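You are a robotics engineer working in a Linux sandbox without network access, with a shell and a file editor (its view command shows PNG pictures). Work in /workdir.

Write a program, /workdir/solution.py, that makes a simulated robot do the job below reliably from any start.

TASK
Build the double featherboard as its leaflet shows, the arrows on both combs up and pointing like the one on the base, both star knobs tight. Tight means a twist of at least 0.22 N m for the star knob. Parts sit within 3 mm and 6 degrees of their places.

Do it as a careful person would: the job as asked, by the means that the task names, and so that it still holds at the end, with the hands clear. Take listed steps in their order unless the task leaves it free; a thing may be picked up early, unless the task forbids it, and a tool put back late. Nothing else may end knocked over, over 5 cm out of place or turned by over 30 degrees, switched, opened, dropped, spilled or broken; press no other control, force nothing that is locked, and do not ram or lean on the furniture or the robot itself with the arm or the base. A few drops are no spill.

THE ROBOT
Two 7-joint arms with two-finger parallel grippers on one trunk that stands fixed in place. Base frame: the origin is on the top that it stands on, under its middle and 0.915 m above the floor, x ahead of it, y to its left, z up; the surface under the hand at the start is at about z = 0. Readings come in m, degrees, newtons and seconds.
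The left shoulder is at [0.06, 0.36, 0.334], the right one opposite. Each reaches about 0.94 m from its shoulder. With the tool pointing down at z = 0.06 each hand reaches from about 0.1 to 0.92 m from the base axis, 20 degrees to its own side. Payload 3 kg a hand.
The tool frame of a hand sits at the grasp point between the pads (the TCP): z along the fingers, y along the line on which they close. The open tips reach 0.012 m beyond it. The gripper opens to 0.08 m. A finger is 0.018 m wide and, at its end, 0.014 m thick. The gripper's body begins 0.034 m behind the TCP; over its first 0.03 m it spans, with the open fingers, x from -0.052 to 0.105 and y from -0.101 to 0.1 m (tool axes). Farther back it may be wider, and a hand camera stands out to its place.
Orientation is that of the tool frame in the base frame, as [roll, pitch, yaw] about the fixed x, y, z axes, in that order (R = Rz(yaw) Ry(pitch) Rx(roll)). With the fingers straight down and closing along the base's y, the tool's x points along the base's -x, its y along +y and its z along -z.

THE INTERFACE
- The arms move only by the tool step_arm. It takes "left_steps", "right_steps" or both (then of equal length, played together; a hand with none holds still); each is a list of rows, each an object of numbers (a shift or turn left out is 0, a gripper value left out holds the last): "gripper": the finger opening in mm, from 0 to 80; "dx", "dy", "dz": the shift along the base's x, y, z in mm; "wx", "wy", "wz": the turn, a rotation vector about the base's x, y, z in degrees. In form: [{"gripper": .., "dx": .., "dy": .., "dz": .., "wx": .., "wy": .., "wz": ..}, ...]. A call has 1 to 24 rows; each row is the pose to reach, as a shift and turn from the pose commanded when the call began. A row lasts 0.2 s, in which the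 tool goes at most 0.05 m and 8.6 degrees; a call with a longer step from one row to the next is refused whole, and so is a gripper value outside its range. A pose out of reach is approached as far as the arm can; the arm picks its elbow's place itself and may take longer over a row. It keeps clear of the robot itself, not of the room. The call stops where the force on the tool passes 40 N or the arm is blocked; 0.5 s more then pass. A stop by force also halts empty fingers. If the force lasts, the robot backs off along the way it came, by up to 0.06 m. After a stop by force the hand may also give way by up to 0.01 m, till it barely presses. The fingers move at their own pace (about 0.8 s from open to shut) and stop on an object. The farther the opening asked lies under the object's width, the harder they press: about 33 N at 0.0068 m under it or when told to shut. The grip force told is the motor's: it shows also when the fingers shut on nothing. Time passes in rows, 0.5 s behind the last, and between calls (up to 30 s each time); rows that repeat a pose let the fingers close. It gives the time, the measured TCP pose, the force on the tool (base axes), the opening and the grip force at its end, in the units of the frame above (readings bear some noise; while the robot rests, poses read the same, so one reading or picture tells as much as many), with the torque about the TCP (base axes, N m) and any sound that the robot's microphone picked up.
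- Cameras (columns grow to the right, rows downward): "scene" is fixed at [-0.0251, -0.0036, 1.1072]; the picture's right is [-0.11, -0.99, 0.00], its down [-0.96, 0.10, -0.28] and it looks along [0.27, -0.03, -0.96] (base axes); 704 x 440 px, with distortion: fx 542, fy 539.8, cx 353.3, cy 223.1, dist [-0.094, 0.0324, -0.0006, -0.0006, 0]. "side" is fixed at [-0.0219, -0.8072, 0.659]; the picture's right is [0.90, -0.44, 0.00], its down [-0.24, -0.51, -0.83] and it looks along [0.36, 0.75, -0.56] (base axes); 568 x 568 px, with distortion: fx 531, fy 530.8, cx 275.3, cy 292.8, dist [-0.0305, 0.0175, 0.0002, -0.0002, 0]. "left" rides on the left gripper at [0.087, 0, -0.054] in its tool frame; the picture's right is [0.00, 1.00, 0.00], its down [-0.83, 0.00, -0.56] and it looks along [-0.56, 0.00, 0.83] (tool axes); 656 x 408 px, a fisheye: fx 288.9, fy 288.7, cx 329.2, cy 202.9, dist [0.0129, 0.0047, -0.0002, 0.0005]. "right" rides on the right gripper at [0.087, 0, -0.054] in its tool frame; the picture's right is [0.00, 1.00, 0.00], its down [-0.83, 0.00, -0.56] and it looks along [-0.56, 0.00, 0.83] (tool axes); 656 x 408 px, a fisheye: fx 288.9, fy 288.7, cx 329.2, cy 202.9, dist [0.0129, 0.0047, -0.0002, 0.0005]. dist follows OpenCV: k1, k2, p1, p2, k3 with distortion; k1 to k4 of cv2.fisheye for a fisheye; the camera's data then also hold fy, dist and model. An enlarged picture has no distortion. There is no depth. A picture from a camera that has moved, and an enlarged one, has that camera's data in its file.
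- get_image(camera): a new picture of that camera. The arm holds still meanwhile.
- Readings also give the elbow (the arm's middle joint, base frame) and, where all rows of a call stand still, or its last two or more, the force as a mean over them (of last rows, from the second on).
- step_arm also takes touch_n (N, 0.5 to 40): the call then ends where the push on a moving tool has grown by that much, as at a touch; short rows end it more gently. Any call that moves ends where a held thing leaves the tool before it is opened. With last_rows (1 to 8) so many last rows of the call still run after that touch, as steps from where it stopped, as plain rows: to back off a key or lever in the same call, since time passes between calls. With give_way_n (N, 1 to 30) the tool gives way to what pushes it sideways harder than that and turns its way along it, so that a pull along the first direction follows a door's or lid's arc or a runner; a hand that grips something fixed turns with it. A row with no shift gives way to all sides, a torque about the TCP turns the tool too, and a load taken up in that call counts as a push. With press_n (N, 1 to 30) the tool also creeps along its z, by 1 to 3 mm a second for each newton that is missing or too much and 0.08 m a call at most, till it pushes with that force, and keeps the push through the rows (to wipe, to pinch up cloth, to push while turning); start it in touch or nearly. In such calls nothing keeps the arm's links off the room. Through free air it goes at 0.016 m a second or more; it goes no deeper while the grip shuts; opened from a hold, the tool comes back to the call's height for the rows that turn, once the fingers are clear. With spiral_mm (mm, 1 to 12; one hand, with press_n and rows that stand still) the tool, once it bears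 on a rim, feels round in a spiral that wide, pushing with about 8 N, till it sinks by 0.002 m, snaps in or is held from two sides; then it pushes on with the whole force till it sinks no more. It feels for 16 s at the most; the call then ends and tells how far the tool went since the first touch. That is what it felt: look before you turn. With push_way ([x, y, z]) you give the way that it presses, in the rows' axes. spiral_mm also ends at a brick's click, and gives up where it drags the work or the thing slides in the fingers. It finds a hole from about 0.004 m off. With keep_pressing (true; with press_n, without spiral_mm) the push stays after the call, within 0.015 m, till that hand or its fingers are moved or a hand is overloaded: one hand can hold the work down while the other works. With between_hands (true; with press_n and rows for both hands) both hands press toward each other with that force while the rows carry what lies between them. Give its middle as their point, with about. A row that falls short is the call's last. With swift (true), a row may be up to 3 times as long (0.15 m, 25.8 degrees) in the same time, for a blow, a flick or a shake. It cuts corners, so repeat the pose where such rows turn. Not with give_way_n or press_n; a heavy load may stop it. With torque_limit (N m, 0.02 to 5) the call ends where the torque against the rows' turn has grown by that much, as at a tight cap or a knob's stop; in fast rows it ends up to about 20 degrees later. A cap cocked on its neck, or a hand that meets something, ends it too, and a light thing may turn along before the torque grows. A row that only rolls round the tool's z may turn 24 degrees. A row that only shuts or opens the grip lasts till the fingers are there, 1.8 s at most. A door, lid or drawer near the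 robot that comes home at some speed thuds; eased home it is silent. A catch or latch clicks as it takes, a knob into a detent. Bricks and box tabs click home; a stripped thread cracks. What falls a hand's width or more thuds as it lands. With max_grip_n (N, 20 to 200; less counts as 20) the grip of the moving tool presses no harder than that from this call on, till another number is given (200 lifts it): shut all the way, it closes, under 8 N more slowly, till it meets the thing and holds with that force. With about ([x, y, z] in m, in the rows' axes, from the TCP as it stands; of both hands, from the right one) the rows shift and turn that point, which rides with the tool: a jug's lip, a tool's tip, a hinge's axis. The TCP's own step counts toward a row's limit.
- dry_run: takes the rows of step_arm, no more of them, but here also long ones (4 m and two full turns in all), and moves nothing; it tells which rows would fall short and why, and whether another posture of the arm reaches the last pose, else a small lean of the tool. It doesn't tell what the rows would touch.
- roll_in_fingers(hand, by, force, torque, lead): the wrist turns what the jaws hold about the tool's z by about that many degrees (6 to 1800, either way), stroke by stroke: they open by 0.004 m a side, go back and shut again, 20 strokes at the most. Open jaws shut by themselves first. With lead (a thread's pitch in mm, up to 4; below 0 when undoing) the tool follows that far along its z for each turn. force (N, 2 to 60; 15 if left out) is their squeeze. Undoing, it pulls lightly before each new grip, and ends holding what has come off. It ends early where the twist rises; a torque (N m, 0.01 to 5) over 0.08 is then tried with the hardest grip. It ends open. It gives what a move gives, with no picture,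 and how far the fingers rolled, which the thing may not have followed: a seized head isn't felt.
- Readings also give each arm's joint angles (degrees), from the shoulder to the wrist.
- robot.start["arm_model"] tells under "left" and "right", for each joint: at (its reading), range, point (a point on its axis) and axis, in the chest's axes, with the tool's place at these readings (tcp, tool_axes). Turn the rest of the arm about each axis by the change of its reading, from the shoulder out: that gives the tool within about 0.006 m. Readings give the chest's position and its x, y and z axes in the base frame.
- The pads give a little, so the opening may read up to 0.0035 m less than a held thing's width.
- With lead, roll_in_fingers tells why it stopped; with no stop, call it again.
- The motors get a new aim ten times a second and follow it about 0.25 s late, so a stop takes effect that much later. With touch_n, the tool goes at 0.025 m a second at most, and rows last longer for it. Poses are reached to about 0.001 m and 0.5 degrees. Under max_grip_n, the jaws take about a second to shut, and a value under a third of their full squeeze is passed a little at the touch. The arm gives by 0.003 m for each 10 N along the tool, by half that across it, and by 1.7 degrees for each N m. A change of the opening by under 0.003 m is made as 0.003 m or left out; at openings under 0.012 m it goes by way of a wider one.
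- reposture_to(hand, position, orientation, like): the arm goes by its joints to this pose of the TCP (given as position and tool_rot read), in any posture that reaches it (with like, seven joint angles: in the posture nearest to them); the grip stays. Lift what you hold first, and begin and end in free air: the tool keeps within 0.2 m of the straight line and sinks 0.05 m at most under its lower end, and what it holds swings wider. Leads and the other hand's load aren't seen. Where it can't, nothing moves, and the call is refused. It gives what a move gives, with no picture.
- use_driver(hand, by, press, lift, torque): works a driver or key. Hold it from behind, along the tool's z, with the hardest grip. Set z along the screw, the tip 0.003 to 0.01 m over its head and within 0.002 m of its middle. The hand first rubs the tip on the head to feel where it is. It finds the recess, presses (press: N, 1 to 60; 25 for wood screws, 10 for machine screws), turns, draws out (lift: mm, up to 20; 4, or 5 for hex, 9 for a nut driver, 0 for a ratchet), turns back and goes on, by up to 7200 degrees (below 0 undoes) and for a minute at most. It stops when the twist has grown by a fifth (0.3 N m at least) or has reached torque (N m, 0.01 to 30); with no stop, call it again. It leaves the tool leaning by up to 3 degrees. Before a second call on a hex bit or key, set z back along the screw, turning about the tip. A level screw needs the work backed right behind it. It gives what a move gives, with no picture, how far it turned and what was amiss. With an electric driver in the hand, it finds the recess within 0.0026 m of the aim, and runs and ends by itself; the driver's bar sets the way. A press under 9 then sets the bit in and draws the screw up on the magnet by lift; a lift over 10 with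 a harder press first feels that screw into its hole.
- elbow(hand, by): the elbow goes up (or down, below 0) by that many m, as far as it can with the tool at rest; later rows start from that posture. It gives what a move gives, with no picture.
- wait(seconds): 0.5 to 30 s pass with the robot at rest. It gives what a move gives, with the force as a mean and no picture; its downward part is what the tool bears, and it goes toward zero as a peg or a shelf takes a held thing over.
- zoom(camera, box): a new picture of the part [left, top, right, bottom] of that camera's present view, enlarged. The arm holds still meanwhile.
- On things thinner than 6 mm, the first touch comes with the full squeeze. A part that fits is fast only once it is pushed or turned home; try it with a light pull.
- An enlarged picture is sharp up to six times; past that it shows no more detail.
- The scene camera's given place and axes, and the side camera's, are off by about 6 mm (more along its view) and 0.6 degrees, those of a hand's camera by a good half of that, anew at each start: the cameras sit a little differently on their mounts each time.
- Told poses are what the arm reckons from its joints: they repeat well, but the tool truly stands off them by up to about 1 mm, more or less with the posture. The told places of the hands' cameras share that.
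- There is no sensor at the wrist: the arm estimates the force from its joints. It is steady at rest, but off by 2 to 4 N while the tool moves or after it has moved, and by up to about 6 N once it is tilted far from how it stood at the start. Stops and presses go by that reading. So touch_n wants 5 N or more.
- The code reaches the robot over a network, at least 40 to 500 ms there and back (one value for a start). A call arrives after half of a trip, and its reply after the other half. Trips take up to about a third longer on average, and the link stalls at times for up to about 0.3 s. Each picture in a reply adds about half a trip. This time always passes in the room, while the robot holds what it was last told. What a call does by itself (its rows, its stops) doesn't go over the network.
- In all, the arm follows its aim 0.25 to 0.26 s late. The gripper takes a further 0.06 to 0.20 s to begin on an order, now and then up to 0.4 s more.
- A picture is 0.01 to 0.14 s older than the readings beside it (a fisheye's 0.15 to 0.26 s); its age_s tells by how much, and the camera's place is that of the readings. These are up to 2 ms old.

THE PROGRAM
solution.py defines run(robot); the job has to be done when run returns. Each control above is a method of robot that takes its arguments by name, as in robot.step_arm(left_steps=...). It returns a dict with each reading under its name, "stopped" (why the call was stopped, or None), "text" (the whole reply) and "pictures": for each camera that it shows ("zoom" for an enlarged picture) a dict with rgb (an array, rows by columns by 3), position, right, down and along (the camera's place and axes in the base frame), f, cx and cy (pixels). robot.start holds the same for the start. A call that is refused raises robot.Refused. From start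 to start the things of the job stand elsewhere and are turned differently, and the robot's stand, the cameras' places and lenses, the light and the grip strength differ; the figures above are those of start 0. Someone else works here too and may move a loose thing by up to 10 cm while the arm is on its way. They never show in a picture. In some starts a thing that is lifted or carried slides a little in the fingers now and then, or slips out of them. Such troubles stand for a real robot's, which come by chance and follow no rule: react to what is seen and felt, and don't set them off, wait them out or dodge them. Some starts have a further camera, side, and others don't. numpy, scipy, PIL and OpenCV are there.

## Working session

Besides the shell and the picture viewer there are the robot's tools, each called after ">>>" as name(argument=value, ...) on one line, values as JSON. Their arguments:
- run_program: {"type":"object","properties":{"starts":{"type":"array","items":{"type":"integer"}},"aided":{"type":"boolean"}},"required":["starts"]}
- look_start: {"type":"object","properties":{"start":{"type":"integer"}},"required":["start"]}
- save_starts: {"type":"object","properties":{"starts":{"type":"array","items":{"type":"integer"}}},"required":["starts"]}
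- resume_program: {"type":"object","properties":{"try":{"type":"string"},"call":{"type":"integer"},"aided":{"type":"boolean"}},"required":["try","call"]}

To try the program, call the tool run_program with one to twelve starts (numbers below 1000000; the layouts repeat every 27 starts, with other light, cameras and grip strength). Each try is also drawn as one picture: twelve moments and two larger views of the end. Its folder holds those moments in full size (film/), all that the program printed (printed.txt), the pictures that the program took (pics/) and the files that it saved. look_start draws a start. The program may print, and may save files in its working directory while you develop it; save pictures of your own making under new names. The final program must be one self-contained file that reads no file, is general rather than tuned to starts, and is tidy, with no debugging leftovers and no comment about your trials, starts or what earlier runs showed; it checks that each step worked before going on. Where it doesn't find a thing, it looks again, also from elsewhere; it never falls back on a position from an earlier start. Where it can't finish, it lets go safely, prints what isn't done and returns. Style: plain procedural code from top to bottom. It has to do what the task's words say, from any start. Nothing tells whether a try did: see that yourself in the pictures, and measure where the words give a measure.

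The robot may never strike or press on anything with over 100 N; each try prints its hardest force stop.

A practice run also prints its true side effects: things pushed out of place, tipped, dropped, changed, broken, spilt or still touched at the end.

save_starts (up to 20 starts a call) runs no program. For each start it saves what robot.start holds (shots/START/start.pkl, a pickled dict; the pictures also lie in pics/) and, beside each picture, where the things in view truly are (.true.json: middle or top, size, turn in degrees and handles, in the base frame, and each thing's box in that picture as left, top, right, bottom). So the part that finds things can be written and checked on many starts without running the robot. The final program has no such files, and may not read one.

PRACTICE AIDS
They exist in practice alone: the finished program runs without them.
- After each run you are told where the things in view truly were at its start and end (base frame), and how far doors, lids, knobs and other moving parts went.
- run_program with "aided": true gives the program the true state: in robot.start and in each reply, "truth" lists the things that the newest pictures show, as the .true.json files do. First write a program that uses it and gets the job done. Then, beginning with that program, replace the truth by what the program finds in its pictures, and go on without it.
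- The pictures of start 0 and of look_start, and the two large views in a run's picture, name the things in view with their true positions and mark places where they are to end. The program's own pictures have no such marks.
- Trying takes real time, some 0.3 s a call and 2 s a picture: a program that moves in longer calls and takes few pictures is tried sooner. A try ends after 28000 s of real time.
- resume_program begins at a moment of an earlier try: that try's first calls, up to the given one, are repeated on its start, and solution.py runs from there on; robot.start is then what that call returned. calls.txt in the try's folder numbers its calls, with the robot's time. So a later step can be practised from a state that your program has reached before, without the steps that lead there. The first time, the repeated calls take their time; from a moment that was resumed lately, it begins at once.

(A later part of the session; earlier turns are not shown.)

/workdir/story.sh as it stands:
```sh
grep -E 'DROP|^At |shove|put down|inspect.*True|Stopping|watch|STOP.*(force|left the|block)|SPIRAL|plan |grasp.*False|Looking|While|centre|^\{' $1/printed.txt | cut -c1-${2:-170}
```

>>> run_program(starts=[81,68,69,72,73])

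```text
start 81: the program ran to its end; ended at 1257 s after 748 calls; force stops 0; side effects: none; picture: runs/035_start81/film.png
truly, at the start (base frame, m): maple featherboard comb middle [0.285, 0.234, 0.027], turned -90.0 degrees; aluminium spacer middle [0.45, -0.34, 0.022], turned -113.0 degrees; brass washer middle [0.27, -0.235, 0.021], turned 180.0 degrees; maple featherboard comb middle [0.415, 0.234, 0.027], turned -90.0 degrees; aluminium spacer middle [0.311, -0.369, 0.022], turned -108.0 degrees; brass washer middle [0.36, -0.235, 0.021], turned 180.0 degrees; star knob middle [0.211, -0.208, 0.024], turned -163.0 degrees; star knob middle [0.367, -0.086, 0.024], turned 94.0 degrees; fixings box latch middle [0.464, -0.691, 0.141], turned to 0.0 degrees (shut 0.0, open 100.0); steel bench weight middle [0.32, -0.641, 0.101], turned -90.0 degrees; featherboard leaflet middle [0.638, 0.24, 0.133], turned -91.0 degrees; ear defenders middle [0.58, -0.516, 0.041], turned -90.0 degrees; dowel box lid middle [0.32, -0.641, 0.068], turned -96.0 degrees; trivet leaflet middle [0.631, -0.2, 0.133], turned -90.0 degrees; hinge middle [0.53, -0.745, 0.093], turned -90.0 degrees; dowel box middle [0.32, -0.641, 0.03], turned -96.0 degrees
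truly, at the end (base frame, m): maple featherboard comb middle [0.325, -0.002, 0.035], turned -90.0 degrees; aluminium spacer middle [0.311, -0.046, 0.052], turned -107.0 degrees; brass washer middle [0.31, -0.045, 0.077], turned -158.0 degrees; maple featherboard comb middle [0.325, -0.002, 0.069], turned -90.0 degrees; aluminium spacer middle [0.311, 0.044, 0.052], turned -78.0 degrees; brass washer middle [0.31, 0.044, 0.077], turned -165.0 degrees; star knob middle [0.311, -0.046, 0.09], turned 163.0 degrees; star knob middle [0.311, 0.044, 0.09], turned 145.0 degrees; fixings box latch middle [0.464, -0.691, 0.141], turned to 0.0 degrees (shut 0.0, open 100.0); steel bench weight middle [0.32, -0.641, 0.101], turned -90.0 degrees; ear defenders middle [0.58, -0.516, 0.041], turned -90.0 degrees; dowel box lid middle [0.32, -0.641, 0.068], turned -96.0 degrees; featherboard leaflet middle [0.638, 0.24, 0.133], turned -91.0 degrees; trivet leaflet middle [0.631, -0.2, 0.133], turned -90.0 degrees; dowel box middle [0.32, -0.641, 0.03], turned -96.0 degrees
truly, parts that move: fixings box latch turns from 0 (shut) to 100 (open) degrees: 0 at the start, 0 to 0 on the way, 0 at the end
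-0.0001  0.0119] moved [-0.6575 -0.359  -0.0772] yaw 0.4
[1053] inspect right second knob 0.56 True off [-0.2  0.3  7.4] tilt 0.1 yaw 22.4
[1058] base right 0.52 at [0.3099 0.0003 0.0118] moved [ 0.1532  0.3675 -0.0123] yaw 0.5
[1058] inspect right second knob 0.55 True off [-0.1  0.2  7.2] tilt 0.1 yaw 22.3
[1072] stroke right -157 22 snug False to go 7.2 opening 0.0355 twist 0.16 [1.0, -1.7, 10.6]
[1085] stroke right -158 22 snug False to go 6.6 opening 0.0356 twist -0.01 [0.1, -4.0, 10.5]
[1097] stroke right -158 22 snug False to go 6.0 opening 0.0356 twist 0.21 [-1.2, -3.7, 13.6]
[1110] stroke right -158 22 snug False to go 5.4 opening 0.0356 twist -0.01 [1.3, -2.4, 10.8]
[1122] stroke right -159 22 snug False to go 4.7 opening 0.0356 twist -0.01 [-2.7, -4.2, 12.6]
[1135] stroke right -159 21 snug False to go 4.1 opening 0.0356 twist 0.21 [-0.6, -2.3, 10.0]
[1148] stroke right -159 21 snug False to go 3.5 opening 0.0356 twist 0.19 [-1.6, -3.3, 10.4]
[1161] stroke right -160 20 snug False to go 2.9 opening 0.0356 twist -0.03 [0.4, -2.7, 10.0]
[1173] stroke right -160 20 snug False to go 2.2 opening 0.0355 twist 0.05 [5.2, 2.8, 7.1]
[1186] stroke right -160 20 snug False to go 1.6 opening 0.0356 twist 0.14 [1.8, -3.3, 10.3]
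[1199] stroke right -160 20 snug False to go 1.0 opening 0.0356 twist 0.27 [0.0, -1.7, 8.8]
[1208] STOP step_arm stopped in row 6 (right hand): the torque grew by the amount asked; the commanded pose is now the measured one
[1208] stroke right -160 -182 snug True to go 0.4 opening 0.0356 twist -0.09 [-0.5, 2.0, -0.7]
[1219] wring True [33 39 43 35] [357 359 361 364 365] idle 0.08 force [1.0, -4.5, 13.8] 19.8
[1227] base right 0.44 at [0.31   0.0007 0.0119] moved [0.1119 0.3874 0.0939] yaw 0.5
[1227] inspect right second knob 0.58 True off [0.0136 0.2296 0.1924] tilt 0.1 yaw -5.2
[1227] watch 0.65 [-0.5006 -0.6422  0.2177] tilt 0.5 yaw 0.0
[1231] base right 0.41 at [0.3102 0.0001 0.0121] moved [ 0.171  -0.5754  0.1607] yaw -0.1
[1231] inspect right first knob 0.56 True off [ 0.0816  0.3982 -0.14  ] tilt 0.1 yaw 17.0
[1246] wring True [50 57 64 43] [355 357 357 360 364] idle 0.14 force [-4.1, -4.1, 15.4] 20.7
[1252] base right 0.39 at [0.3102 0.0007 0.0121] moved [0.063  0.5504 0.0136] yaw 0.0
[1252] inspect right first knob 0.53 True off [-0.0591  0.204   0.06  ] tilt 0.1 yaw 13.5
[1252] watch 0.66 [-0.4993 -0.4183  0.0968] tilt 0.5 yaw 0.3
[1257] crept [0.2 0.5 1.5] [0.1 0.1 0.5] 99
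The featherboard is built and both knobs are tight.

start 68: the program ran to its end; ended at 1493 s after 758 calls; force stops 0; side effects: none; picture: runs/035_start68/film.png
truly, at the start (base frame, m): maple featherboard comb middle [0.285, 0.284, 0.027], turned -90.0 degrees; aluminium spacer middle [0.36, 0.001, 0.022], turned -44.0 degrees; brass washer middle [0.27, -0.185, 0.021], turned -180.0 degrees; maple featherboard comb middle [0.415, 0.284, 0.027], turned -90.0 degrees; aluminium spacer middle [0.403, 0.172, 0.022], turned -148.0 degrees; brass washer middle [0.36, -0.185, 0.021], turned -180.0 degrees; star knob middle [0.191, -0.131, 0.012], turned -88.0 degrees; star knob middle [0.23, -0.307, 0.024], turned 118.0 degrees; trivet leaflet middle [0.631, -0.15, 0.133], turned -90.0 degrees; featherboard leaflet middle [0.631, 0.29, 0.133], turned -90.0 degrees; ear defenders middle [0.58, -0.466, 0.041], turned -90.0 degrees; blue kit board middle [0.36, 0.05, 0.01], turned -90.0 degrees
truly, at the end (base frame, m): maple featherboard comb middle [0.325, 0.049, 0.035], turned -91.0 degrees; aluminium spacer middle [0.31, 0.095, 0.052], turned 36.0 degrees; brass washer middle [0.308, 0.006, 0.077], turned 27.0 degrees; maple featherboard comb middle [0.323, 0.049, 0.069], turned -92.0 degrees; aluminium spacer middle [0.308, 0.005, 0.052], turned -119.0 degrees; brass washer middle [0.31, 0.095, 0.077], turned 178.0 degrees; star knob middle [0.308, 0.005, 0.09], turned -129.0 degrees; star knob middle [0.31, 0.095, 0.09], turned -121.0 degrees; fixings box latch middle [0.464, -0.641, 0.141], turned to 0.0 degrees (shut 0.0, open 100.0); steel bench weight middle [0.32, -0.591, 0.101], turned -90.0 degrees; ear defenders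 middle [0.58, -0.466, 0.041], turned -90.0 degrees; dowel box lid middle [0.32, -0.591, 0.068], turned -96.0 degrees; featherboard leaflet middle [0.631, 0.29, 0.133], turned -90.0 degrees; dowel box middle [0.32, -0.591, 0.03], turned -96.0 degrees; fixings box lid middle [0.53, -0.791, 0.15], turned -90.0 degrees; trivet leaflet middle [0.631, -0.15, 0.133], turned -90.0 degrees
truly, parts that move: fixings box latch turns from 0 (shut) to 100 (open) degrees: 0 at the start, 0 to 0 on the way, 0 at the end
t
[1263] base left 0.49 at [0.3081 0.0514 0.0123] moved [-0.1598  0.6324  0.1223] yaw -0.8
[1263] inspect left second knob 0.55 True off [ 0.2 -0.4  6.7] tilt 0.3 yaw -0.4
[1270] base left 0.56 at [0.3082 0.0511 0.0123] moved [ 0.0991 -0.2988 -0.0211] yaw -0.8
[1270] inspect left second knob 0.59 True off [ 0.3 -0.2  6.3] tilt 0.2 yaw -0.4
[1284] stroke left -1 -181 snug False to go 6.3 opening 0.0357 twist 0.06 [-1.5, 3.3, 14.6]
[1298] stroke left -1 -181 snug False to go 5.7 opening 0.0357 twist -0.06 [0.1, 8.8, 15.5]
[1312] stroke left -1 -181 snug False to go 5.1 opening 0.0358 twist -0.05 [4.2, 0.3, 7.9]
[1325] stroke left -2 -182 snug False to go 4.5 opening 0.0358 twist -0.07 [2.8, 3.3, 10.6]
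[1339] stroke left -1 -181 snug False to go 3.8 opening 0.0357 twist -0.11 [1.7, 3.9, 14.5]
[1353] stroke left -2 -182 snug False to go 3.2 opening 0.0358 twist -0.18 [0.7, 4.2, 15.9]
[1367] stroke left -2 -182 snug False to go 2.6 opening 0.0358 twist -0.04 [1.5, 3.7, 15.2]
[1381] stroke left -2 -182 snug False to go 2.0 opening 0.0358 twist -0.09 [5.6, 2.2, 12.0]
[1395] stroke left -3 -182 snug False to go 1.3 opening 0.0358 twist -0.08 [-0.4, 6.8, 12.9]
[1409] stroke left -2 -182 snug False to go 0.7 opening 0.0358 twist -0.11 [2.4, 7.8, 15.6]
[1423] stroke left -3 -182 snug False to go 0.1 opening 0.0358 twist -0.09 [2.3, 2.5, 12.9]
[1433] STOP step_arm stopped in row 5 (left hand): the torque grew by the amount asked; the commanded pose is now the measured one
[1433] stroke left -3 -23 snug True to go -0.5 opening 0.0358 twist -0.2 [2.4, 0.2, -1.2]
[1451] wring True [41 23 32 26 33 42 31] [358 358 358 358 361 364 365 366] idle -0.05 force [0.2, 1.3, 10.0] 21.3
[1457] base left 0.56 at [0.3083 0.0505 0.0122] moved [ 0.1176 -0.6076 -0.0312] yaw -0.9
[1457] inspect left second knob 0.54 True off [ 0.2183 -0.0763 -0.5284] tilt 0.2 yaw 30.2
[1457] watch 0.66 [-1.  -0.8 -0.3] tilt 0.4 yaw -0.8
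[1463] base left 0.50 at [0.3085 0.0498 0.0121] moved [ 0.2 -0.7 -0.1] yaw -1.6
[1463] inspect left first knob 0.50 True off [ 0.3  0.7 -0.2] tilt 0.3 yaw 25.2
[1481] wring True [12 28 36 52 52] [358 358 360 363 365 368] idle -0.04 force [0.9, 2.9, 10.5] 21.8
[1487] base left 0.53 at [0.3083 0.0494 0.0121] moved [-0.215  -0.3841 -0.0297] yaw -1.8
[1487] inspect left first knob 0.51 True off [ 0.2  0.7 -0.3] tilt 0.3 yaw 22.9
[1487] watch 0.65 [-1.1  0.2 -0.2] tilt 0.7 yaw -0.4
[1492] crept [0.2 0.5 1.1] [0.  0.2 0.5] 100
The featherboard is built and both knobs are tight.

start 69: the program ran to its end; ended at 1497 s after 841 calls; force stops 0; side effects: none; picture: runs/035_start69/film.png
truly, at the start (base frame, m): maple featherboard comb middle [0.285, 0.334, 0.027], turned -90.0 degrees; aluminium spacer middle [0.394, -0.271, 0.022], turned -165.0 degrees; brass washer middle [0.27, -0.135, 0.021], turned 180.0 degrees; maple featherboard comb middle [0.415, 0.334, 0.027], turned -90.0 degrees; aluminium spacer middle [0.193, -0.214, 0.01], turned -56.0 degrees; brass washer middle [0.36, -0.135, 0.021], turned 180.0 degrees; star knob middle [0.414, -0.006, 0.024], turned -28.0 degrees; star knob middle [0.431, -0.095, 0.024], turned -166.0 degrees; trivet leaflet middle [0.631, -0.1, 0.133], turned -90.0 degrees; featherboard leaflet middle [0.635, 0.341, 0.133], turned -91.0 degrees; ear defenders middle [0.58, -0.416, 0.041], turned -90.0 degrees; blue kit board middle [0.36, 0.1, 0.01], turned -90.0 degrees; featherboard base middle [0.287, 0.1, 0.051], turned -90.0 degrees; fixings box latch middle [0.464, -0.591, 0.141], turned to 0.0 degrees (shut 0.0, open 100.0)
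truly, at the end (base frame, m): maple featherboard comb middle [0.323, 0.1, 0.035], turned -90.0 degrees; aluminium spacer middle [0.31, 0.055, 0.052], turned 101.0 degrees; brass washer middle [0.311, 0.145, 0.077], turned -167.0 degrees; maple featherboard comb middle [0.326, 0.099, 0.069], turned -92.0 degrees; aluminium spacer middle [0.311, 0.145, 0.052], turned -54.0 degrees; brass washer middle [0.311, 0.056, 0.077], turned -161.0 degrees; star knob middle [0.311, 0.055, 0.09], turned 128.0 degrees; star knob middle [0.311, 0.145, 0.09], turned -94.0 degrees; fixings box latch middle [0.464, -0.591, 0.141], turned to 0.0 degrees (shut 0.0, open 100.0); steel bench weight middle [0.32, -0.541, 0.101], turned -90.0 degrees; dowel box lid middle [0.32, -0.541, 0.068], turned -96.0 degrees; ear defenders middle [0.58, -0.416, 0.041], turned -90.0 degrees; featherboard leaflet middle [0.635, 0.341, 0.133], turned -91.0 degrees; dowel box middle [0.32, -0.541, 0.03], turned -96.0 degrees; fixings box lid middle [0.53, -0.741, 0.15], turned -90.0 degrees; clear fixings box middle [0.525, -0.74, 0.111], turned -90.0 degrees
truly, parts that move: fixings box latch turns from 0 (shut) to 100 (open) degrees: 0 at the start, 0 to 0 on the way, 0 at the end
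ed [-0.0063  0.0039 -0.2061] yaw -0.1
[1279] inspect right second knob 0.63 True off [-0.4  0.4  7.3] tilt 0.4 yaw 27.1
[1284] base right 0.63 at [0.3112 0.1    0.0117] moved [ 0.0566 -0.0356  0.122 ] yaw -0.0
[1284] inspect right second knob 0.65 True off [-0.3  0.3  7.2] tilt 0.4 yaw 27.0
[1299] stroke right -153 27 snug False to go 7.2 opening 0.0356 twist -0.01 [-3.4, -3.6, 11.5]
[1312] stroke right -154 27 snug False to go 6.6 opening 0.0356 twist -0.06 [0.3, -0.7, 7.9]
[1325] stroke right -154 26 snug False to go 6.0 opening 0.0356 twist -0.07 [-3.9, -6.1, 11.7]
[1338] stroke right -154 26 snug False to go 5.3 opening 0.0356 twist -0.08 [-0.7, -4.8, 9.7]
[1351] stroke right -154 26 snug False to go 4.7 opening 0.0356 twist 0.01 [-3.7, -4.5, 11.2]
[1364] stroke right -154 26 snug False to go 4.1 opening 0.0356 twist -0.1 [-1.5, -6.7, 10.6]
[1377] stroke right -154 26 snug False to go 3.5 opening 0.0356 twist -0.13 [-1.6, -7.9, 10.3]
[1390] stroke right -154 26 snug False to go 2.8 opening 0.0356 twist -0.06 [-0.6, -5.6, 9.6]
[1403] stroke right -154 25 snug False to go 2.2 opening 0.0356 twist -0.01 [0.2, -5.2, 10.4]
[1416] stroke right -154 25 snug False to go 1.6 opening 0.0356 twist -0.08 [3.2, -2.5, 9.0]
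[1429] stroke right -155 25 snug False to go 1.0 opening 0.0356 twist 0.05 [-1.1, -1.6, 8.8]
[1438] STOP step_arm stopped in row 6 (right hand): the torque grew by the amount asked; the commanded pose is now the measured one
[1438] stroke right -155 -180 snug True to go 0.3 opening 0.0356 twist -0.22 [0.5, 1.8, -1.9]
[1452] wring True [57 57 45 49 52] [356 356 356 363 363 366] idle -0.05 force [2.7, -1.1, 12.1] 22.2
[1459] base right 0.61 at [0.3114 0.1009 0.0117] moved [0.2 0.9 0.1] yaw 0.0
[1459] inspect right second knob 0.63 True off [-0.1058  0.2781  0.096 ] tilt 0.2 yaw -3.6
[1459] watch 0.71 [0.4329 0.1043 0.0514] tilt 0.0 yaw -2.2
[1464] base right 0.55 at [0.3118 0.1001 0.0121] moved [ 0.4 -0.8  0.4] yaw -0.9
[1464] inspect right first knob 0.66 True off [-0.1  0.7  0.2] tilt 0.2 yaw 48.4
[1486] wring True [40 46 40 49 58 47 49 39] [356 356 356 356 356 356 356 363 366] idle 0.02 force [-2.2, -5.5, 13.5] 21.3
[1493] base right 0.60 at [0.3118 0.1003 0.0122] moved [0.0398 0.2287 0.0421] yaw -0.9
[1493] inspect right first knob 0.62 True off [-0.1326  0.5402 -0.2184] tilt 0.3 yaw 38.7
[1493] watch 0.71 [ 0.3876  0.6994 -0.1845] tilt 0.3 yaw -1.6
[1497] crept [0.2 0.5 1.5] [0.  0.2 0.5] 108
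The featherboard is built and both knobs are tight.

start 72: the program crashed; ended at 2002 s after 881 calls; force stops 0; side effects: none; picture: runs/035_start72/film.png
truly, at the start (base frame, m): maple featherboard comb middle [0.235, 0.234, 0.027], turned -90.0 degrees; aluminium spacer middle [0.373, 0.059, 0.022], turned 21.0 degrees; brass washer middle [0.22, -0.235, 0.021], turned 180.0 degrees; maple featherboard comb middle [0.365, 0.234, 0.027], turned -90.0 degrees; aluminium spacer middle [0.262, 0.111, 0.022], turned 3.0 degrees; brass washer middle [0.31, -0.235, 0.021], turned 180.0 degrees; star knob middle [0.374, -0.128, 0.024], turned 174.0 degrees; star knob middle [0.329, -0.002, 0.024], turned -112.0 degrees; featherboard leaflet middle [0.581, 0.24, 0.133], turned -90.0 degrees; trivet leaflet middle [0.581, -0.2, 0.133], turned -90.0 degrees; ear defenders middle [0.53, -0.516, 0.041], turned -90.0 degrees; fixings box latch middle [0.414, -0.691, 0.141], turned to 0.0 degrees (shut 0.0, open 100.0)
truly, at the end (base frame, m): maple featherboard comb middle [0.271, 0.002, 0.035], turned -91.0 degrees; aluminium spacer middle [0.255, -0.043, 0.052], turned 163.0 degrees; brass washer middle [0.257, 0.047, 0.077], turned -122.0 degrees; maple featherboard comb middle [0.271, 0.0, 0.069], turned -93.0 degrees; aluminium spacer middle [0.257, 0.047, 0.052], turned 134.0 degrees; brass washer middle [0.255, -0.042, 0.077], turned 180.0 degrees; star knob middle [0.257, 0.047, 0.09], turned 63.0 degrees; star knob middle [0.255, -0.043, 0.09], turned 161.0 degrees; featherboard base middle [0.233, 0.003, 0.051], turned -91.0 degrees; blue kit board middle [0.308, 0.003, 0.01], turned -90.0 degrees; ear defenders middle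 [0.53, -0.516, 0.041], turned -90.0 degrees; fixings box latch middle [0.414, -0.691, 0.141], turned to 0.0 degrees (shut 0.0, open 100.0); featherboard leaflet middle [0.581, 0.24, 0.133], turned -90.0 degrees; steel bench weight middle [0.27, -0.641, 0.101], turned -90.0 degrees; trivet leaflet middle [0.581, -0.2, 0.133], turned -90.0 degrees; dowel box lid middle [0.27, -0.641, 0.068], turned -96.0 degrees
truly, parts that move: fixings box latch turns from 0 (shut) to 100 (open) degrees: 0 at the start, 0 to 0 on the way, 0 at the end
28] grasp left knob True opening 0.0385 off [ 0.4587 -0.6148 -0.5875]
[1733] held left knob 0.49 0.57 shift [ 0.0185  0.6335 -0.123 ] turn [ 0.2002 -0.1356  0.2372]
[1733] put down left knob tilt 13 at [ 0.3042 -0.1594  0.0258] lean 35
[1753] plan left knob plan_fitting lean 12 yaw -30 cost 20 133
[1761] hover left knob 0.55 then 0.50 colour True at [ 0.3072 -0.1575  0.024 ] moved [ 3.   1.4 -1.4] tilt 0
[1775] grasp left knob True opening 0.0355 off [0.1239 0.3746 0.147 ]
[1784] base left 0.61 at [0.2555 0.0022 0.0123] moved [1.6 0.2 0.8] yaw -1.8
[1784] held left knob 0.53 0.61 shift [-0.8  0.1  0.1] turn [ 0.2237 -0.0042  0.1017]
[1784] fitting left yaw 0 drop 0 cost -37
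[1795] over the stud [0.3 0.5 4.9]
[1797] lowered [ 0.1 45.8 72.6] stopped in row 9 (left hand): the force on the tool changed by as much as was asked; the commanded pose now lies on the row's line, as far along as the tool got
[1811] base left 0.54 at [0.2556 0.0026 0.0123] moved [ 0.1084  0.3569 -0.0094] yaw -1.5
[1811] inspect left second knob 0.66 True off [ 0.2 -0.2  6.3] tilt 0.4 yaw 50.8
[1817] base left 0.60 at [0.2551 0.0026 0.0123] moved [-0.4941  0.0599 -0.0137] yaw -1.5
[1817] inspect left second knob 0.64 True off [ 0.2 -0.1  6.3] tilt 0.3 yaw 50.8
[1832] stroke left -11 -190 snug False to go 6.3 opening 0.0355 twist -0.04 [2.1, 6.0, 17.5]
[1847] stroke left -11 -190 snug False to go 5.6 opening 0.0355 twist 0.03 [4.8, 10.0, 18.7]
[1862] stroke left -11 -191 snug False to go 5.0 opening 0.0355 twist -0.04 [0.7, 6.1, 18.8]
[1877] stroke left -11 -191 snug False to go 4.4 opening 0.0355 twist -0.07 [3.2, 6.2, 16.0]
[1892] stroke left -11 -191 snug False to go 3.8 opening 0.0355 twist 0.0 [1.9, 5.2, 15.4]
[1907] stroke left -11 -191 snug False to go 3.1 opening 0.0355 twist 0.08 [2.4, 7.1, 18.6]
[1922] stroke left -11 -191 snug False to go 2.5 opening 0.0355 twist 0.02 [5.2, 8.3, 16.7]
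[1937] stroke left -12 -192 snug False to go 1.9 opening 0.0359 twist -0.03 [5.9, 4.0, 14.7]
[1953] stroke left -12 -192 snug False to go 1.3 opening 0.0355 twist 0.05 [4.4, 8.0, 21.1]
[1967] stroke left -12 -192 snug False to go 0.6 opening 0.0355 twist -0.16 [3.0, 6.8, 20.7]
[1983] stroke left -12 -192 snug False to go 0.0 opening 0.0355 twist -0.05 [3.5, 7.0, 12.9]
[1994] STOP step_arm stopped in row 5 (left hand): the torque grew by the amount asked; the commanded pose is now the measured one
[1994] stroke left -12 -27 snug True to go -0.6 opening 0.0359 twist 0.0 [-1.5, 2.1, -0.5]
too long

start 73: the program ran to its end; ended at 1420 s after 729 calls; force stops 0; side effects: none; picture: runs/035_start73/film.png
truly, at the start (base frame, m): maple featherboard comb middle [0.235, 0.284, 0.027], turned -90.0 degrees; aluminium spacer middle [0.357, -0.195, 0.022], turned 77.0 degrees; brass washer middle [0.22, -0.185, 0.021], turned 180.0 degrees; maple featherboard comb middle [0.365, 0.284, 0.027], turned -90.0 degrees; aluminium spacer middle [0.416, -0.082, 0.022], turned -57.0 degrees; brass washer middle [0.31, -0.185, 0.021], turned 180.0 degrees; star knob middle [0.398, -0.271, 0.024], turned 112.0 degrees; star knob middle [0.214, -0.078, 0.024], turned 26.0 degrees; featherboard leaflet middle [0.588, 0.291, 0.133], turned -91.0 degrees; ear defenders middle [0.53, -0.466, 0.041], turned -90.0 degrees; trivet leaflet middle [0.581, -0.15, 0.133], turned -90.0 degrees; fixings box latch middle [0.414, -0.641, 0.141], turned to 0.0 degrees (shut 0.0, open 100.0); steel bench weight middle [0.27, -0.591, 0.101], turned -90.0 degrees; dowel box lid middle [0.27, -0.591, 0.068], turned -96.0 degrees; blue kit board middle [0.31, 0.05, 0.01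], turned -90.0 degrees; hinge middle [0.48, -0.695, 0.093], turned -90.0 degrees
truly, at the end (base frame, m): maple featherboard comb middle [0.273, 0.05, 0.035], turned -91.0 degrees; aluminium spacer middle [0.261, 0.096, 0.052], turned 75.0 degrees; brass washer middle [0.262, 0.096, 0.077], turned 98.0 degrees; maple featherboard comb middle [0.275, 0.049, 0.069], turned -94.0 degrees; aluminium spacer middle [0.26, 0.006, 0.052], turned -57.0 degrees; brass washer middle [0.26, 0.006, 0.077], turned -41.0 degrees; star knob middle [0.261, 0.006, 0.09], turned -49.0 degrees; star knob middle [0.262, 0.096, 0.09], turned 125.0 degrees; fixings box latch middle [0.414, -0.641, 0.141], turned to 0.0 degrees (shut 0.0, open 100.0); ear defenders middle [0.53, -0.466, 0.041], turned -90.0 degrees; featherboard leaflet middle [0.588, 0.291, 0.133], turned -91.0 degrees; steel bench weight middle [0.27, -0.591, 0.101], turned -90.0 degrees; dowel box lid middle [0.27, -0.591, 0.068], turned -96.0 degrees; hinge middle [0.48, -0.695, 0.093], turned -90.0 degrees; dowel box middle [0.27, -0.591, 0.03], turned -96.0 degrees; trivet leaflet middle [0.581, -0.15, 0.133], turned -90.0 degrees
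truly, parts that move: fixings box latch turns from 0 (shut) to 100 (open) degrees: 0 at the start, 0 to 0 on the way, 0 at the end
5 0.0503 0.0123] moved [-0.3987  0.2559 -0.0543] yaw -1.5
[1180] inspect left second knob 0.62 True off [0.  0.1 6.3] tilt 0.3 yaw 12.7
[1186] base left 0.55 at [0.2594 0.0503 0.0124] moved [-0.1163  0.0067  0.0475] yaw -1.6
[1186] inspect left second knob 0.62 True off [-0.1  0.3  6.4] tilt 0.3 yaw 12.8
[1200] stroke left 11 -169 snug False to go 6.4 opening 0.0355 twist 0.0 [2.8, 6.9, 12.9]
[1216] stroke left 11 -169 snug False to go 5.8 opening 0.0355 twist 0.05 [3.5, 1.3, 5.2]
[1229] stroke left 11 -169 snug False to go 5.1 opening 0.0355 twist 0.03 [5.0, 2.7, 9.9]
[1243] stroke left 11 -169 snug False to go 4.5 opening 0.0355 twist 0.0 [0.9, 4.2, 14.8]
[1257] stroke left 11 -169 snug False to go 3.9 opening 0.0355 twist 0.03 [4.3, 4.4, 11.7]
[1271] stroke left 10 -169 snug False to go 3.3 opening 0.0355 twist 0.01 [4.9, 2.5, 12.9]
[1285] stroke left 10 -169 snug False to go 2.6 opening 0.0355 twist -0.07 [5.2, 4.0, 11.1]
[1299] stroke left 10 -169 snug False to go 2.0 opening 0.0355 twist 0.0 [8.0, 2.2, 10.4]
[1315] stroke left 10 -169 snug False to go 1.4 opening 0.0355 twist -0.02 [5.4, 3.5, 11.9]
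[1332] stroke left 10 -170 snug False to go 0.8 opening 0.0355 twist 0.02 [1.4, 2.5, 13.2]
[1347] stroke left 10 -170 snug False to go 0.2 opening 0.0355 twist 0.13 [3.8, 2.0, 10.8]
[1357] STOP step_arm stopped in row 5 (left hand): the torque grew by the amount asked; the commanded pose is now the measured one
[1357] stroke left 10 -6 snug True to go -0.5 opening 0.0355 twist -0.01 [-0.4, -1.0, -0.3]
[1382] wring True [28 37 28 41 43 52 43 51 57 47 63 54] [353 355 355 355 355 355 355 357 357 357 359 359 361] idle -0.13 force [-3.2, 1.1, 13.2] 21.9
[1388] base left 0.55 at [0.2601 0.05   0.0124] moved [ 0.6912 -0.2983  0.0889] yaw -1.6
[1388] inspect left second knob 0.55 True off [-0.1588  0.2731 -0.5952] tilt 0.3 yaw 36.4
[1388] watch 0.68 [-0.1171  0.1647 -0.3839] tilt 0.4 yaw -2.6
[1394] base left 0.53 at [0.2607 0.0497 0.0121] moved [ 0.6522 -0.355  -0.3673] yaw -1.7
[1394] inspect left first knob 0.59 True off [0.1299 0.6654 0.1695] tilt 0.3 yaw 43.0
[1408] wring True [32 49 50] [355 357 361 363] idle -0.02 force [-1.6, 1.4, 9.0] 20.5
[1414] base left 0.49 at [0.2612 0.0498 0.0122] moved [0.4216 0.164  0.1228] yaw -1.7
[1414] inspect left first knob 0.62 True off [0.1393 0.6337 0.1423] tilt 0.3 yaw 41.9
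[1414] watch 0.67 [-0.3  0.7  0.2] tilt 0.6 yaw -2.6
[1419] crept [0.2 0.5 0.8] [0.1 0.2 0.6] 94
The featherboard is built and both knobs are tight.
```

```bash
cd /workdir; for s in 72 68; do echo == $s; sh story.sh runs/035_start$s 170 | grep -v "inspect\|watch\|centre"; done
```

```text
== 72
{np.str_('upper comb'): [(-0.008, -0.0)], np.str_('first spacer'): [(0.017, -0.006)], np.str_('first washer'): [(-0.009, -0.018)], np.str_('second knob'): [(0.001, -0.006
[35] plan left knob plan_setting_down lean 0 yaw -202 cost 0 173
[79] put down left knob tilt 1 at [ 0.3041 -0.3194  0.024 ] lean 0
[99] plan right comb plan_fitting lean 10 yaw 90 cost 20 150
[162] plan right spacer plan_fitting lean 0 yaw 30 cost 1 104
[195] DROP first spacer 0.017 -0.006
At the first spacer: dropped on purpose
[225] plan right spacer plan_fitting lean 0 yaw -258 cost 2 137
[283] plan right spacer plan_setting_down lean 28 yaw -182 cost 87 281
[310] put down right spacer tilt 14 at [0.4043 0.0806 0.0243] lean 48
[330] plan left spacer plan_fitting lean 4 yaw -75 cost 0 109
[383] plan left comb plan_handover lean 0 yaw -90 cost 0 291
[459] DROP upper comb -0.008 -0.0
At the upper comb: dropped on purpose
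[486] plan left comb plan_handover lean 10 yaw -84 cost 182 481
[580] plan left washer plan_fitting lean 0 yaw -150 cost 20 282
[622] DROP first washer -0.009 -0.018
At the first washer: dropped on purpose
[730] plan right washer plan_fitting lean 14 yaw 88 cost 103 264
[783] plan left washer plan_fitting lean 0 yaw -30 cost 21 250
[836] plan left knob plan_fitting lean 3 yaw -30 cost 0 161
[1099] plan right knob plan_fitting lean 1 yaw 25 cost 0 73
[1138] DROP second knob 0.001 -0.006
At the second knob: dropped on purpose
[1166] plan left knob plan_setting_down lean 35 yaw -265 cost 110 311
At the second knob: the knob is not where it was
[1211] plan right knob plan_setting_down lean 28 yaw -91 cost 229 422
At the second knob: the knob is not where it was
[1266] plan right knob plan_setting_down lean 35 yaw -263 cost 110 326
At the second knob: the knob is not where it was
[1409] plan left knob plan_setting_down lean 28 yaw 87 cost 96 261
At the second knob: the knob is not where it was
[1572] plan left knob plan_setting_down lean 35 yaw -92 cost 263 459
At the second knob: the left arm has no room where it is to go
[1697] plan left knob plan_setting_down lean 42 yaw -84 cost 196 403
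[1733] put down left knob tilt 13 at [ 0.3042 -0.1594  0.0258] lean 35
[1753] plan left knob plan_fitting lean 12 yaw -30 cost 20 133
== 68
{np.str_('upper comb'): [(0.01, -0.017)], np.str_('first spacer'): [(-0.03, -0.007)], np.str_('first washer'): [(-0.024, 0.012)], np.str_('second knob'): [(0.024, -0.002)
[32] plan right spacer plan_setting_down lean 1 yaw 0 cost 7 67
[71] put down right spacer tilt 0 at [ 0.3587 -0.1079  0.022 ] lean 0
[85] plan right comb plan_fitting lean 10 yaw 90 cost 20 156
[138] plan right spacer plan_fitting lean 0 yaw 60 cost 1 93
[173] DROP first spacer -0.03 -0.007
At the first spacer: dropped on purpose
[196] plan right spacer plan_fitting lean 14 yaw 52 cost 75 220
[208] plan right spacer plan_fitting lean 0 yaw -180 cost 32 145
[262] plan left spacer plan_fitting lean 0 yaw 45 cost 2 99
At the second spacer: the left hand got no proper hold of a spacer
[316] plan left spacer plan_fitting lean 0 yaw -60 cost 2 97
[364] plan left comb plan_handover lean 0 yaw 90 cost 0 285
[394] STOP reposture_to stopped (left hand): the held thing left the tool; the commanded pose is now the measured one
At the upper comb: a comb slipped out of the left hand
[422] plan left comb plan_handover lean 0 yaw -89 cost 30 262
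[495] DROP upper comb 0.01 -0.017
At the upper comb: dropped on purpose
[516] shove left comb [ 0.0003 -0.04   -0.    ] lean 0 at [0.3923 0.1313 0.029 ]
At the upper comb: no hand can take the comb at [0.407 0.033 0.026], so it was pushed
[578] plan right comb plan_handover lean 1 yaw -270 cost 73 313
[676] plan left washer plan_fitting lean 0 yaw -30 cost 18 223
[713] DROP first washer -0.024 0.012
At the first washer: dropped on purpose
[736] plan right washer plan_fitting lean 0 yaw 0 cost 20 209
[784] plan right washer plan_fitting lean 1 yaw -180 cost 154 255
[838] plan left knob plan_fitting lean 0 yaw 2 cost 32 132
[1096] plan left knob plan_fitting lean 10 yaw -152 cost 20 224
[1124] put down left knob tilt 2 at [ 0.3334 -0.2678  0.0243] lean 8
[1142] plan left knob plan_fitting lean 0 yaw -90 cost 0 90
[1172] DROP second knob 0.024 -0.002
At the second knob: dropped on purpose
[1196] plan left knob plan_setting_down lean 0 yaw -1 cost 0 66
```

```bash
cd /workdir; for s in 81 69 73; do echo == $s; sh story.sh runs/035_start$s 150 | grep -v "inspect\|watch\|centre\|plan_fitting"; done
```

```text
== 81
{np.str_('lower comb'): [(0.002, -0.016)], np.str_('first spacer'): [(-0.029, -0.004)], np.str_('first washer'): [(-0.02, -0.009)], np.str_('second kn
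[26] plan right knob plan_setting_down lean 0 yaw 4 cost 0 55
[65] put down right knob tilt 0 at [ 0.4103 -0.1625  0.024 ] lean 0
[100] DROP lower comb 0.002 -0.016
At the lower comb: dropped on purpose
[117] plan right comb plan_handover lean 1 yaw 87 cost 31 403
[220] DROP first spacer -0.029 -0.004
At the first spacer: dropped on purpose
[242] shove left spacer [ 0.0003  0.09   -0.0001] lean 0 at [0.2872 0.0078 0.0604]
At the first spacer: no hand can take the spacer at [0.294 0.049 0.037], so it was pushed
[322] SPIRAL {} [ 0.4 44.6 77.7] [] [-1.5, 0.5, 7.9]
[323] SPIRAL {} [ 0.4 45.  75.7] [] [-0.8, -0.7, 1.3]
[332] plan right spacer plan_setting_down lean 35 yaw -90 cost 144 422
[358] put down right spacer tilt 13 at [0.3357 0.2376 0.0243] lean 48
[431] plan left comb plan_handover lean 0 yaw -90 cost 30 271
[491] STOP reposture_to stopped (right hand): the held thing left the tool; the commanded pose is now the measured one
At the upper comb: a comb slipped out of the right hand
[594] DROP first washer -0.02 -0.009
At the first washer: dropped on purpose
[698] SPIRAL {} [  0.5 -45.2  77.3] [] [-2.7, 3.9, 9.2]
[699] SPIRAL {} [  0.5 -44.7  71.9] [] [-2.0, 1.7, 1.8]
[955] DROP second knob -0.003 -0.003
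At the second knob: dropped on purpose
[1043] SPIRAL {} [ 0.6 45.4 75.9] [] [1.9, 5.2, 0.9]
== 69
{np.str_('upper comb'): [(-0.003, 0.014)], np.str_('second spacer'): [(0.028, 0.01)], np.str_('second washer'): [(0.0, -0.012)], np.str_('second knob'
[81] SPIRAL {} [-0.2  0.1 71.1] [] [1.3, -2.4, -0.7]
[200] DROP second spacer 0.028 0.01
At the second spacer: dropped on purpose
[227] plan right spacer plan_setting_down lean 28 yaw -180 cost 86 274
[251] put down right spacer tilt 14 at [ 0.361  -0.22    0.0244] lean 48
[306] plan left comb plan_handover lean 1 yaw -90 cost 30 267
[371] DROP upper comb -0.003 0.014
At the upper comb: dropped on purpose
[403] shove right comb [-0.0001  0.08   -0.0001] lean 0 at [0.3722 0.0169 0.0335]
At the upper comb: no hand can take the comb at [0.388 0.115 0.032], so it was pushed
[469] plan left comb plan_handover lean 4 yaw -91 cost 0 274
At the upper comb: the comb is not where it was
[514] plan left comb plan_handover lean 10 yaw 89 cost 20 296
At the upper comb: the right hand got no proper hold of a comb
[571] put down left comb tilt 180 at [ 0.436  -0.2202  0.019 ] lean 0
[624] plan right comb plan_handover lean 0 yaw -45 cost 13 268
[769] DROP second washer 0.0 -0.012
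At the second washer: dropped on purpose
[1093] DROP second knob -0.002 -0.005
At the second knob: dropped on purpose
[1187] plan right knob plan_setting_down lean 35 yaw 73 cost 110 279
[1211] put down right knob tilt 7 at [ 0.3615 -0.06    0.0251] lean 48
== 73
{np.str_('upper comb'): [(0.032, 0.013)], np.str_('second spacer'): [(0.026, 0.019)], np.str_('first washer'): [(-0.001, 0.013)], np.str_('first knob'
[191] DROP second spacer 0.026 0.019
At the second spacer: dropped on purpose
[264] plan left comb plan_handover lean 10 yaw -90 cost 20 309
[340] DROP upper comb 0.032 0.013
At the upper comb: dropped on purpose
[382] shove left comb [0.0003 0.04   0.    ] lean 0 at [ 0.3196 -0.0339  0.0492]
At the upper comb: no hand can take the comb at [0.305 0.064 0.037], so it was pushed
[522] DROP first washer -0.001 0.013
At the first washer: dropped on purpose
[660] SPIRAL {} [ 0.8 45.2 76.7] [] [1.2, -3.2, 7.7]
[661] SPIRAL {} [ 0.9 44.6 69.6] [] [2.5, -0.2, 1.3]
[748] DROP first knob 0.011 -0.017
At the first knob: dropped on purpose
[1033] plan left knob plan_handover lean 10 yaw -41 cost 60 323
At the second knob: the left hand got no proper hold of a knob
```

```bash
cd /workdir; awk -F'[][]' '($2>=1138 && $2<=1735) || /^At|^Looking/' runs/035_start72/printed.txt | cut -c1-250 | sed -n '4,80p'; ls runs/035_start72/*.jpg | awk -F_ '$3>1138 && $3<1740' | tr '\n' ' '
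```

```text
[1138] DROP second knob 0.001 -0.006
At the second knob: dropped on purpose
[1151] scan left [0.2587 0.0405 0.012 ] [('base', [232, 2, 28], 0, 0.72)]
[1166] base left 0.62 at [0.2547 0.002  0.0124] moved [0.1307 0.5645 0.5402] yaw -2.1
[1166] inspect left second knob 0.09 False off [ 0.  -0.1  3.7] tilt 0.0 yaw 3.7
[1166] on top left [('base', [232, 3, 28], 0, 0.72), ('knob', [258, 11, 93], 90, 0.43)]
[1166] plan left knob plan_setting_down lean 35 yaw -265 cost 110 311
[1181] hover left knob 0.09 then 0.09 colour True at [0.2182 0.1635 0.0269] moved [-40.  152.2 -66. ] tilt 51
At the second knob: the knob is not where it was
[1195] scan right [0.2583 0.0113 0.012 ] [('base', [231, 2, 28], 0, 0.69)]
[1211] base right 0.63 at [0.255  0.0016 0.0119] moved [ 1.5 -0.2  0.3] yaw -1.9
[1211] inspect right second knob 0.08 False off [0.  0.  4.1] tilt 0.0 yaw 0.9
[1211] on top right [('base', [232, 2, 28], 0, 0.69), ('knob', [211, 69, 46], 74, 0.29)]
[1211] plan right knob plan_setting_down lean 28 yaw -91 cost 229 422
[1237] hover right knob 0.08 then 0.08 colour True at [0.2033 0.0409 0.0457] moved [ -7.3 -28.4  -0.3] tilt 89
At the second knob: the knob is not where it was
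[1252] scan left [0.2106 0.0693 0.012 ] [('base', [232, 2, 28], 0, 0.7)]
[1266] base left 0.63 at [0.2545 0.0018 0.0124] moved [-0.2253  0.6419  0.492 ] yaw -2.3
[1266] inspect left second knob 0.08 False off [ 0.  -0.1  3.9] tilt 0.0 yaw 3.2
[1266] on top left [('base', [232, 3, 28], 0, 0.7), ('knob', [258, 12, 93], 92, 0.5)]
[1266] plan right knob plan_setting_down lean 35 yaw -263 cost 110 326
[1284] hover right knob 0.09 then 0.09 colour True at [0.225  0.1765 0.027 ] moved [-33.3 164.9 -66. ] tilt 53
At the second knob: the knob is not where it was
[1295] scan left [0.2583 0.0116 0.012 ] [('base', [232, 2, 28], 0, 0.65)]
[1314] base right 0.63 at [0.255  0.0015 0.0119] moved [0.4117 0.0288 0.1301] yaw -1.8
[1314] inspect right second knob 0.07 False off [ 0.1 -0.   3.9] tilt 0.0 yaw 1.2
[1314] on top right [('base', [232, 2, 28], 0, 0.65)]
[1344] scan left [0.2794 0.1907 0.012 ] [('base', [231, 3, 28], 0, 0.44)]
[1372] scan right [ 0.2791 -0.2493  0.012 ] [('base', [231, 3, 28], 0, 0.44)]
[1396] scan right [ 0.1043  0.0008 -0.    ] [('base', [231, 3, 28], 0, 0.62)]
[1409] base right 0.75 at [0.2542 0.0021 0.0114] moved [ 0.412   0.1684 -0.6077] yaw -1.7
[1409] inspect right second knob 0.09 False off [-0.1159  0.0492  0.0095] tilt 0.0 yaw 47.6
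[1409] on top right [('base', [231, 3, 27], 0, 0.62), ('knob', [248, -68, 93], 73, 0.29)]
[1409] plan left knob plan_setting_down lean 28 yaw 87 cost 96 261
[1443] hover left knob 0.28 then 0.22 colour True at [ 0.2549 -0.0458  0.0882] moved [ 6.8 22.1 -4.5] tilt 0
At the second knob: the knob is not where it was
[1456] scan right [ 0.2481 -0.0679  0.012 ] [('base', [230, 3, 28], 0, 0.62)]
[1472] base left 0.63 at [0.2546 0.0015 0.0125] moved [ 1.1 -0.8  0.8] yaw -2.0
[1472] inspect left second knob 0.09 False off [-0.2  0.2  2.3] tilt 0.1 yaw 9.1
[1472] on top left [('base', [232, 2, 28], 0, 0.62)]
[1501] scan left [0.2794 0.1907 0.012 ] [('base', [231, 2, 28], 0, 0.55)]
[1534] scan right [ 0.2791 -0.2493  0.012 ] [('base', [231, 2, 28], 0, 0.55)]
[1557] scan left [ 0.1043  0.0008 -0.    ] [('base', [232, 2, 28], 0, 0.66)]
[1572] base left 0.62 at [0.2551 0.0019 0.0115] moved [ 0.4887  0.3791 -0.5379] yaw -1.8
[1572] inspect left second knob 0.11 False off [0.6 0.1 8.4] tilt 0.2 yaw -1.2
[1572] on top left [('base', [232, 3, 27], 0, 0.66), ('knob', [217, -65, 44], 73, 0.34)]
[1572] plan left knob plan_setting_down lean 35 yaw -92 cost 263 459
At the second knob: the left arm has no room where it is to go
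[1596] scan left [ 0.2168 -0.0646  0.012 ] [('base', [232, 3, 28], 0, 0.64)]
[1611] base left 0.61 at [0.2546 0.0017 0.0124] moved [-0.1 -0.4  0.7] yaw -2.1
[1611] inspect left second knob 0.08 False off [ 0.  -0.1  3.8] tilt 0.0 yaw 3.2
[1611] on top left [('base', [232, 3, 28], 0, 0.64)]
[1633] scan left [0.2794 0.1907 0.012 ] [('base', [231, 2, 28], 0, 0.53)]
[1665] scan right [ 0.2791 -0.2493  0.012 ] [('base', [231, 2, 28], 0, 0.53)]
[1684] scan right [ 0.1043  0.0008 -0.    ] [('base', [231, 3, 28], 0, 0.68)]
[1697] base right 0.73 at [0.2539 0.002  0.0115] moved [ 0.0315  0.1402 -0.4324] yaw -1.7
[1697] inspect right second knob 0.08 False off [ 0.5 -0.1 -0.8] tilt 0.2 yaw 0.6
[1697] on top right [('base', [231, 3, 27], 0, 0.68), ('knob', [258, 11, 94], 90, 0.52)]
[1697] plan left knob plan_setting_down lean 42 yaw -84 cost 196 403
[1714] hover left knob 0.59 then 0.59 colour True at [0.2607 0.0114 0.0942] moved [ 2.8 -0.   0.4] tilt 90
[1728] grasp left knob True opening 0.0385 off [ 0.4587 -0.6148 -0.5875]
[1733] held left knob 0.49 0.57 shift [ 0.0185  0.6335 -0.123 ] turn [ 0.2002 -0.1356  0.2372]
[1733] put down left knob tilt 13 at [ 0.3042 -0.1594  0.0258] lean 35
runs/035_start72/v075_1166_base.jpg runs/035_start72/v076_1166_inspect.jpg runs/035_start72/v077_1166_inspect.jpg runs/035_start72/v078_1181_hover.jpg runs/035_start72/v079_1211_base.jpg runs/035_start72/v080_1211_inspect.jpg runs/035_start72/v081_1211_inspect.jpg runs/035_start72/v082_1237_hover.jpg runs/035_start72/v083_1266_base.jpg runs/035_start72/v084_1266_inspect.jpg runs/035_start72/v085_1266_inspect.jpg runs/035_start72/v086_1284_hover.jpg runs/035_start72/v087_1314_base.jpg runs/035_start72/v088_1314_inspect.jpg runs/035_start72/v089_1314_inspect.jpg runs/035_start72/v090_1409_base.jpg runs/035_start72/v091_1409_inspect.jpg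 runs/035_start72/v092_1409_inspect.jpg runs/035_start72/v093_1443_hover.jpg runs/035_start72/v094_1472_base.jpg runs/035_start72/v095_1472_inspect.jpg runs/035_start72/v096_1472_inspect.jpg runs/035_start72/v097_1572_base.jpg runs/035_start72/v098_1572_inspect.jpg runs/035_start72/v099_1572_inspect.jpg runs/035_start72/v100_1611_base.jpg runs/035_start72/v101_1611_inspect.jpg runs/035_start72/v102_1611_inspect.jpg runs/035_start72/v103_1697_base.jpg runs/035_start72/v104_1697_inspect.jpg runs/035_start72/v105_1697_inspect.jpg runs/035_start72/v106_1714_hover.jpg runs/035_start72/v107_1733_held.jpg 
```

```bash
cd /workdir; cat mont.py; cat exp/ld.py; cd runs/035_start72; python3 ../../mont.py /workdir/viz/m1.jpg v078_1181_hover.jpg v086_1284_hover.jpg v106_1714_hover.jpg v087_1314_base.jpg v094_1472_base.jpg v103_1697_base.jpg 2>&1 | tail -3
```

```text
import sys,cv2,numpy as np
def mont(files,cols,size,out='viz/a.png',gain=True):
    ims=[]
    for f in files:
        im=cv2.imread(f) if isinstance(f,str) else f
        s=size/max(im.shape[:2]); im=cv2.resize(im,None,fx=s,fy=s,interpolation=cv2.INTER_AREA)
        if gain: im=np.clip(255*(im/max(60,np.percentile(im,99.5)))**0.8,0,255).astype(np.uint8)
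        if isinstance(f,str): cv2.putText(im,f.split('/')[-1][:-4],(3,14),0,0.45,(0,255,255))
        ims.append(im)
    H=max(i.shape[0] for i in ims); W=max(i.shape[1] for i in ims)
    g=np.zeros((H*((len(ims)+cols-1)//cols),W*cols,3),np.uint8)
    for k,im in enumerate(ims): g[k//cols*H:k//cols*H+im.shape[0],k%cols*W:k%cols*W+im.shape[1]]=im
    cv2.imwrite(out,g)
if __name__=='__main__': mont(sys.argv[3:],int(sys.argv[1]),int(sys.argv[2]))
import sys,pickle,glob,numpy as np,cv2
sys.path.insert(0,'/workdir')
import core
from core import *
np.set_printoptions(precision=2,suppress=True,linewidth=200)
def load(f):
    d=pickle.load(open(f,'rb'))
    now.mount=d['mount']; now.board=d['board']; now.things=d['things']; now.fitted=d['fitted']; now.held=d['held']; now.board_colour=d['colour']; now.reply=d['reply']; now.misses=[]; now.failed_grasps=[]
    d['view']=make_view(d['picture'],d['centre'],d['reach'],d['grain'])
    return d
def show(view,items):
    im=np.clip(255*(view.image/np.percentile(view.image,99.5))**0.8,0,255).astype(np.uint8)[:,:,::-1].copy()
    for kind,T,others in items:
        for u in visible_edges(view,kind,T,others)[1]: cv2.circle(im,tuple(u.round().astype(int)),1,(0,0,255),-1)
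    return im
    if __name__=='__main__': mont(sys.argv[3:],int(sys.argv[1]),int(sys.argv[2]))
                                               ~~~^^^^^^^^^^^^^
ValueError: invalid literal for int() with base 10: '/workdir/viz/m1.jpg'
```

```bash
cd /workdir; R=runs/035_start72; python3 mont.py 3 420 $R/v078_1181_hover.jpg $R/v086_1284_hover.jpg $R/v106_1714_hover.jpg $R/v087_1314_base.jpg $R/v094_1472_base.jpg $R/v103_1697_base.jpg
```

```text
(no output)
```

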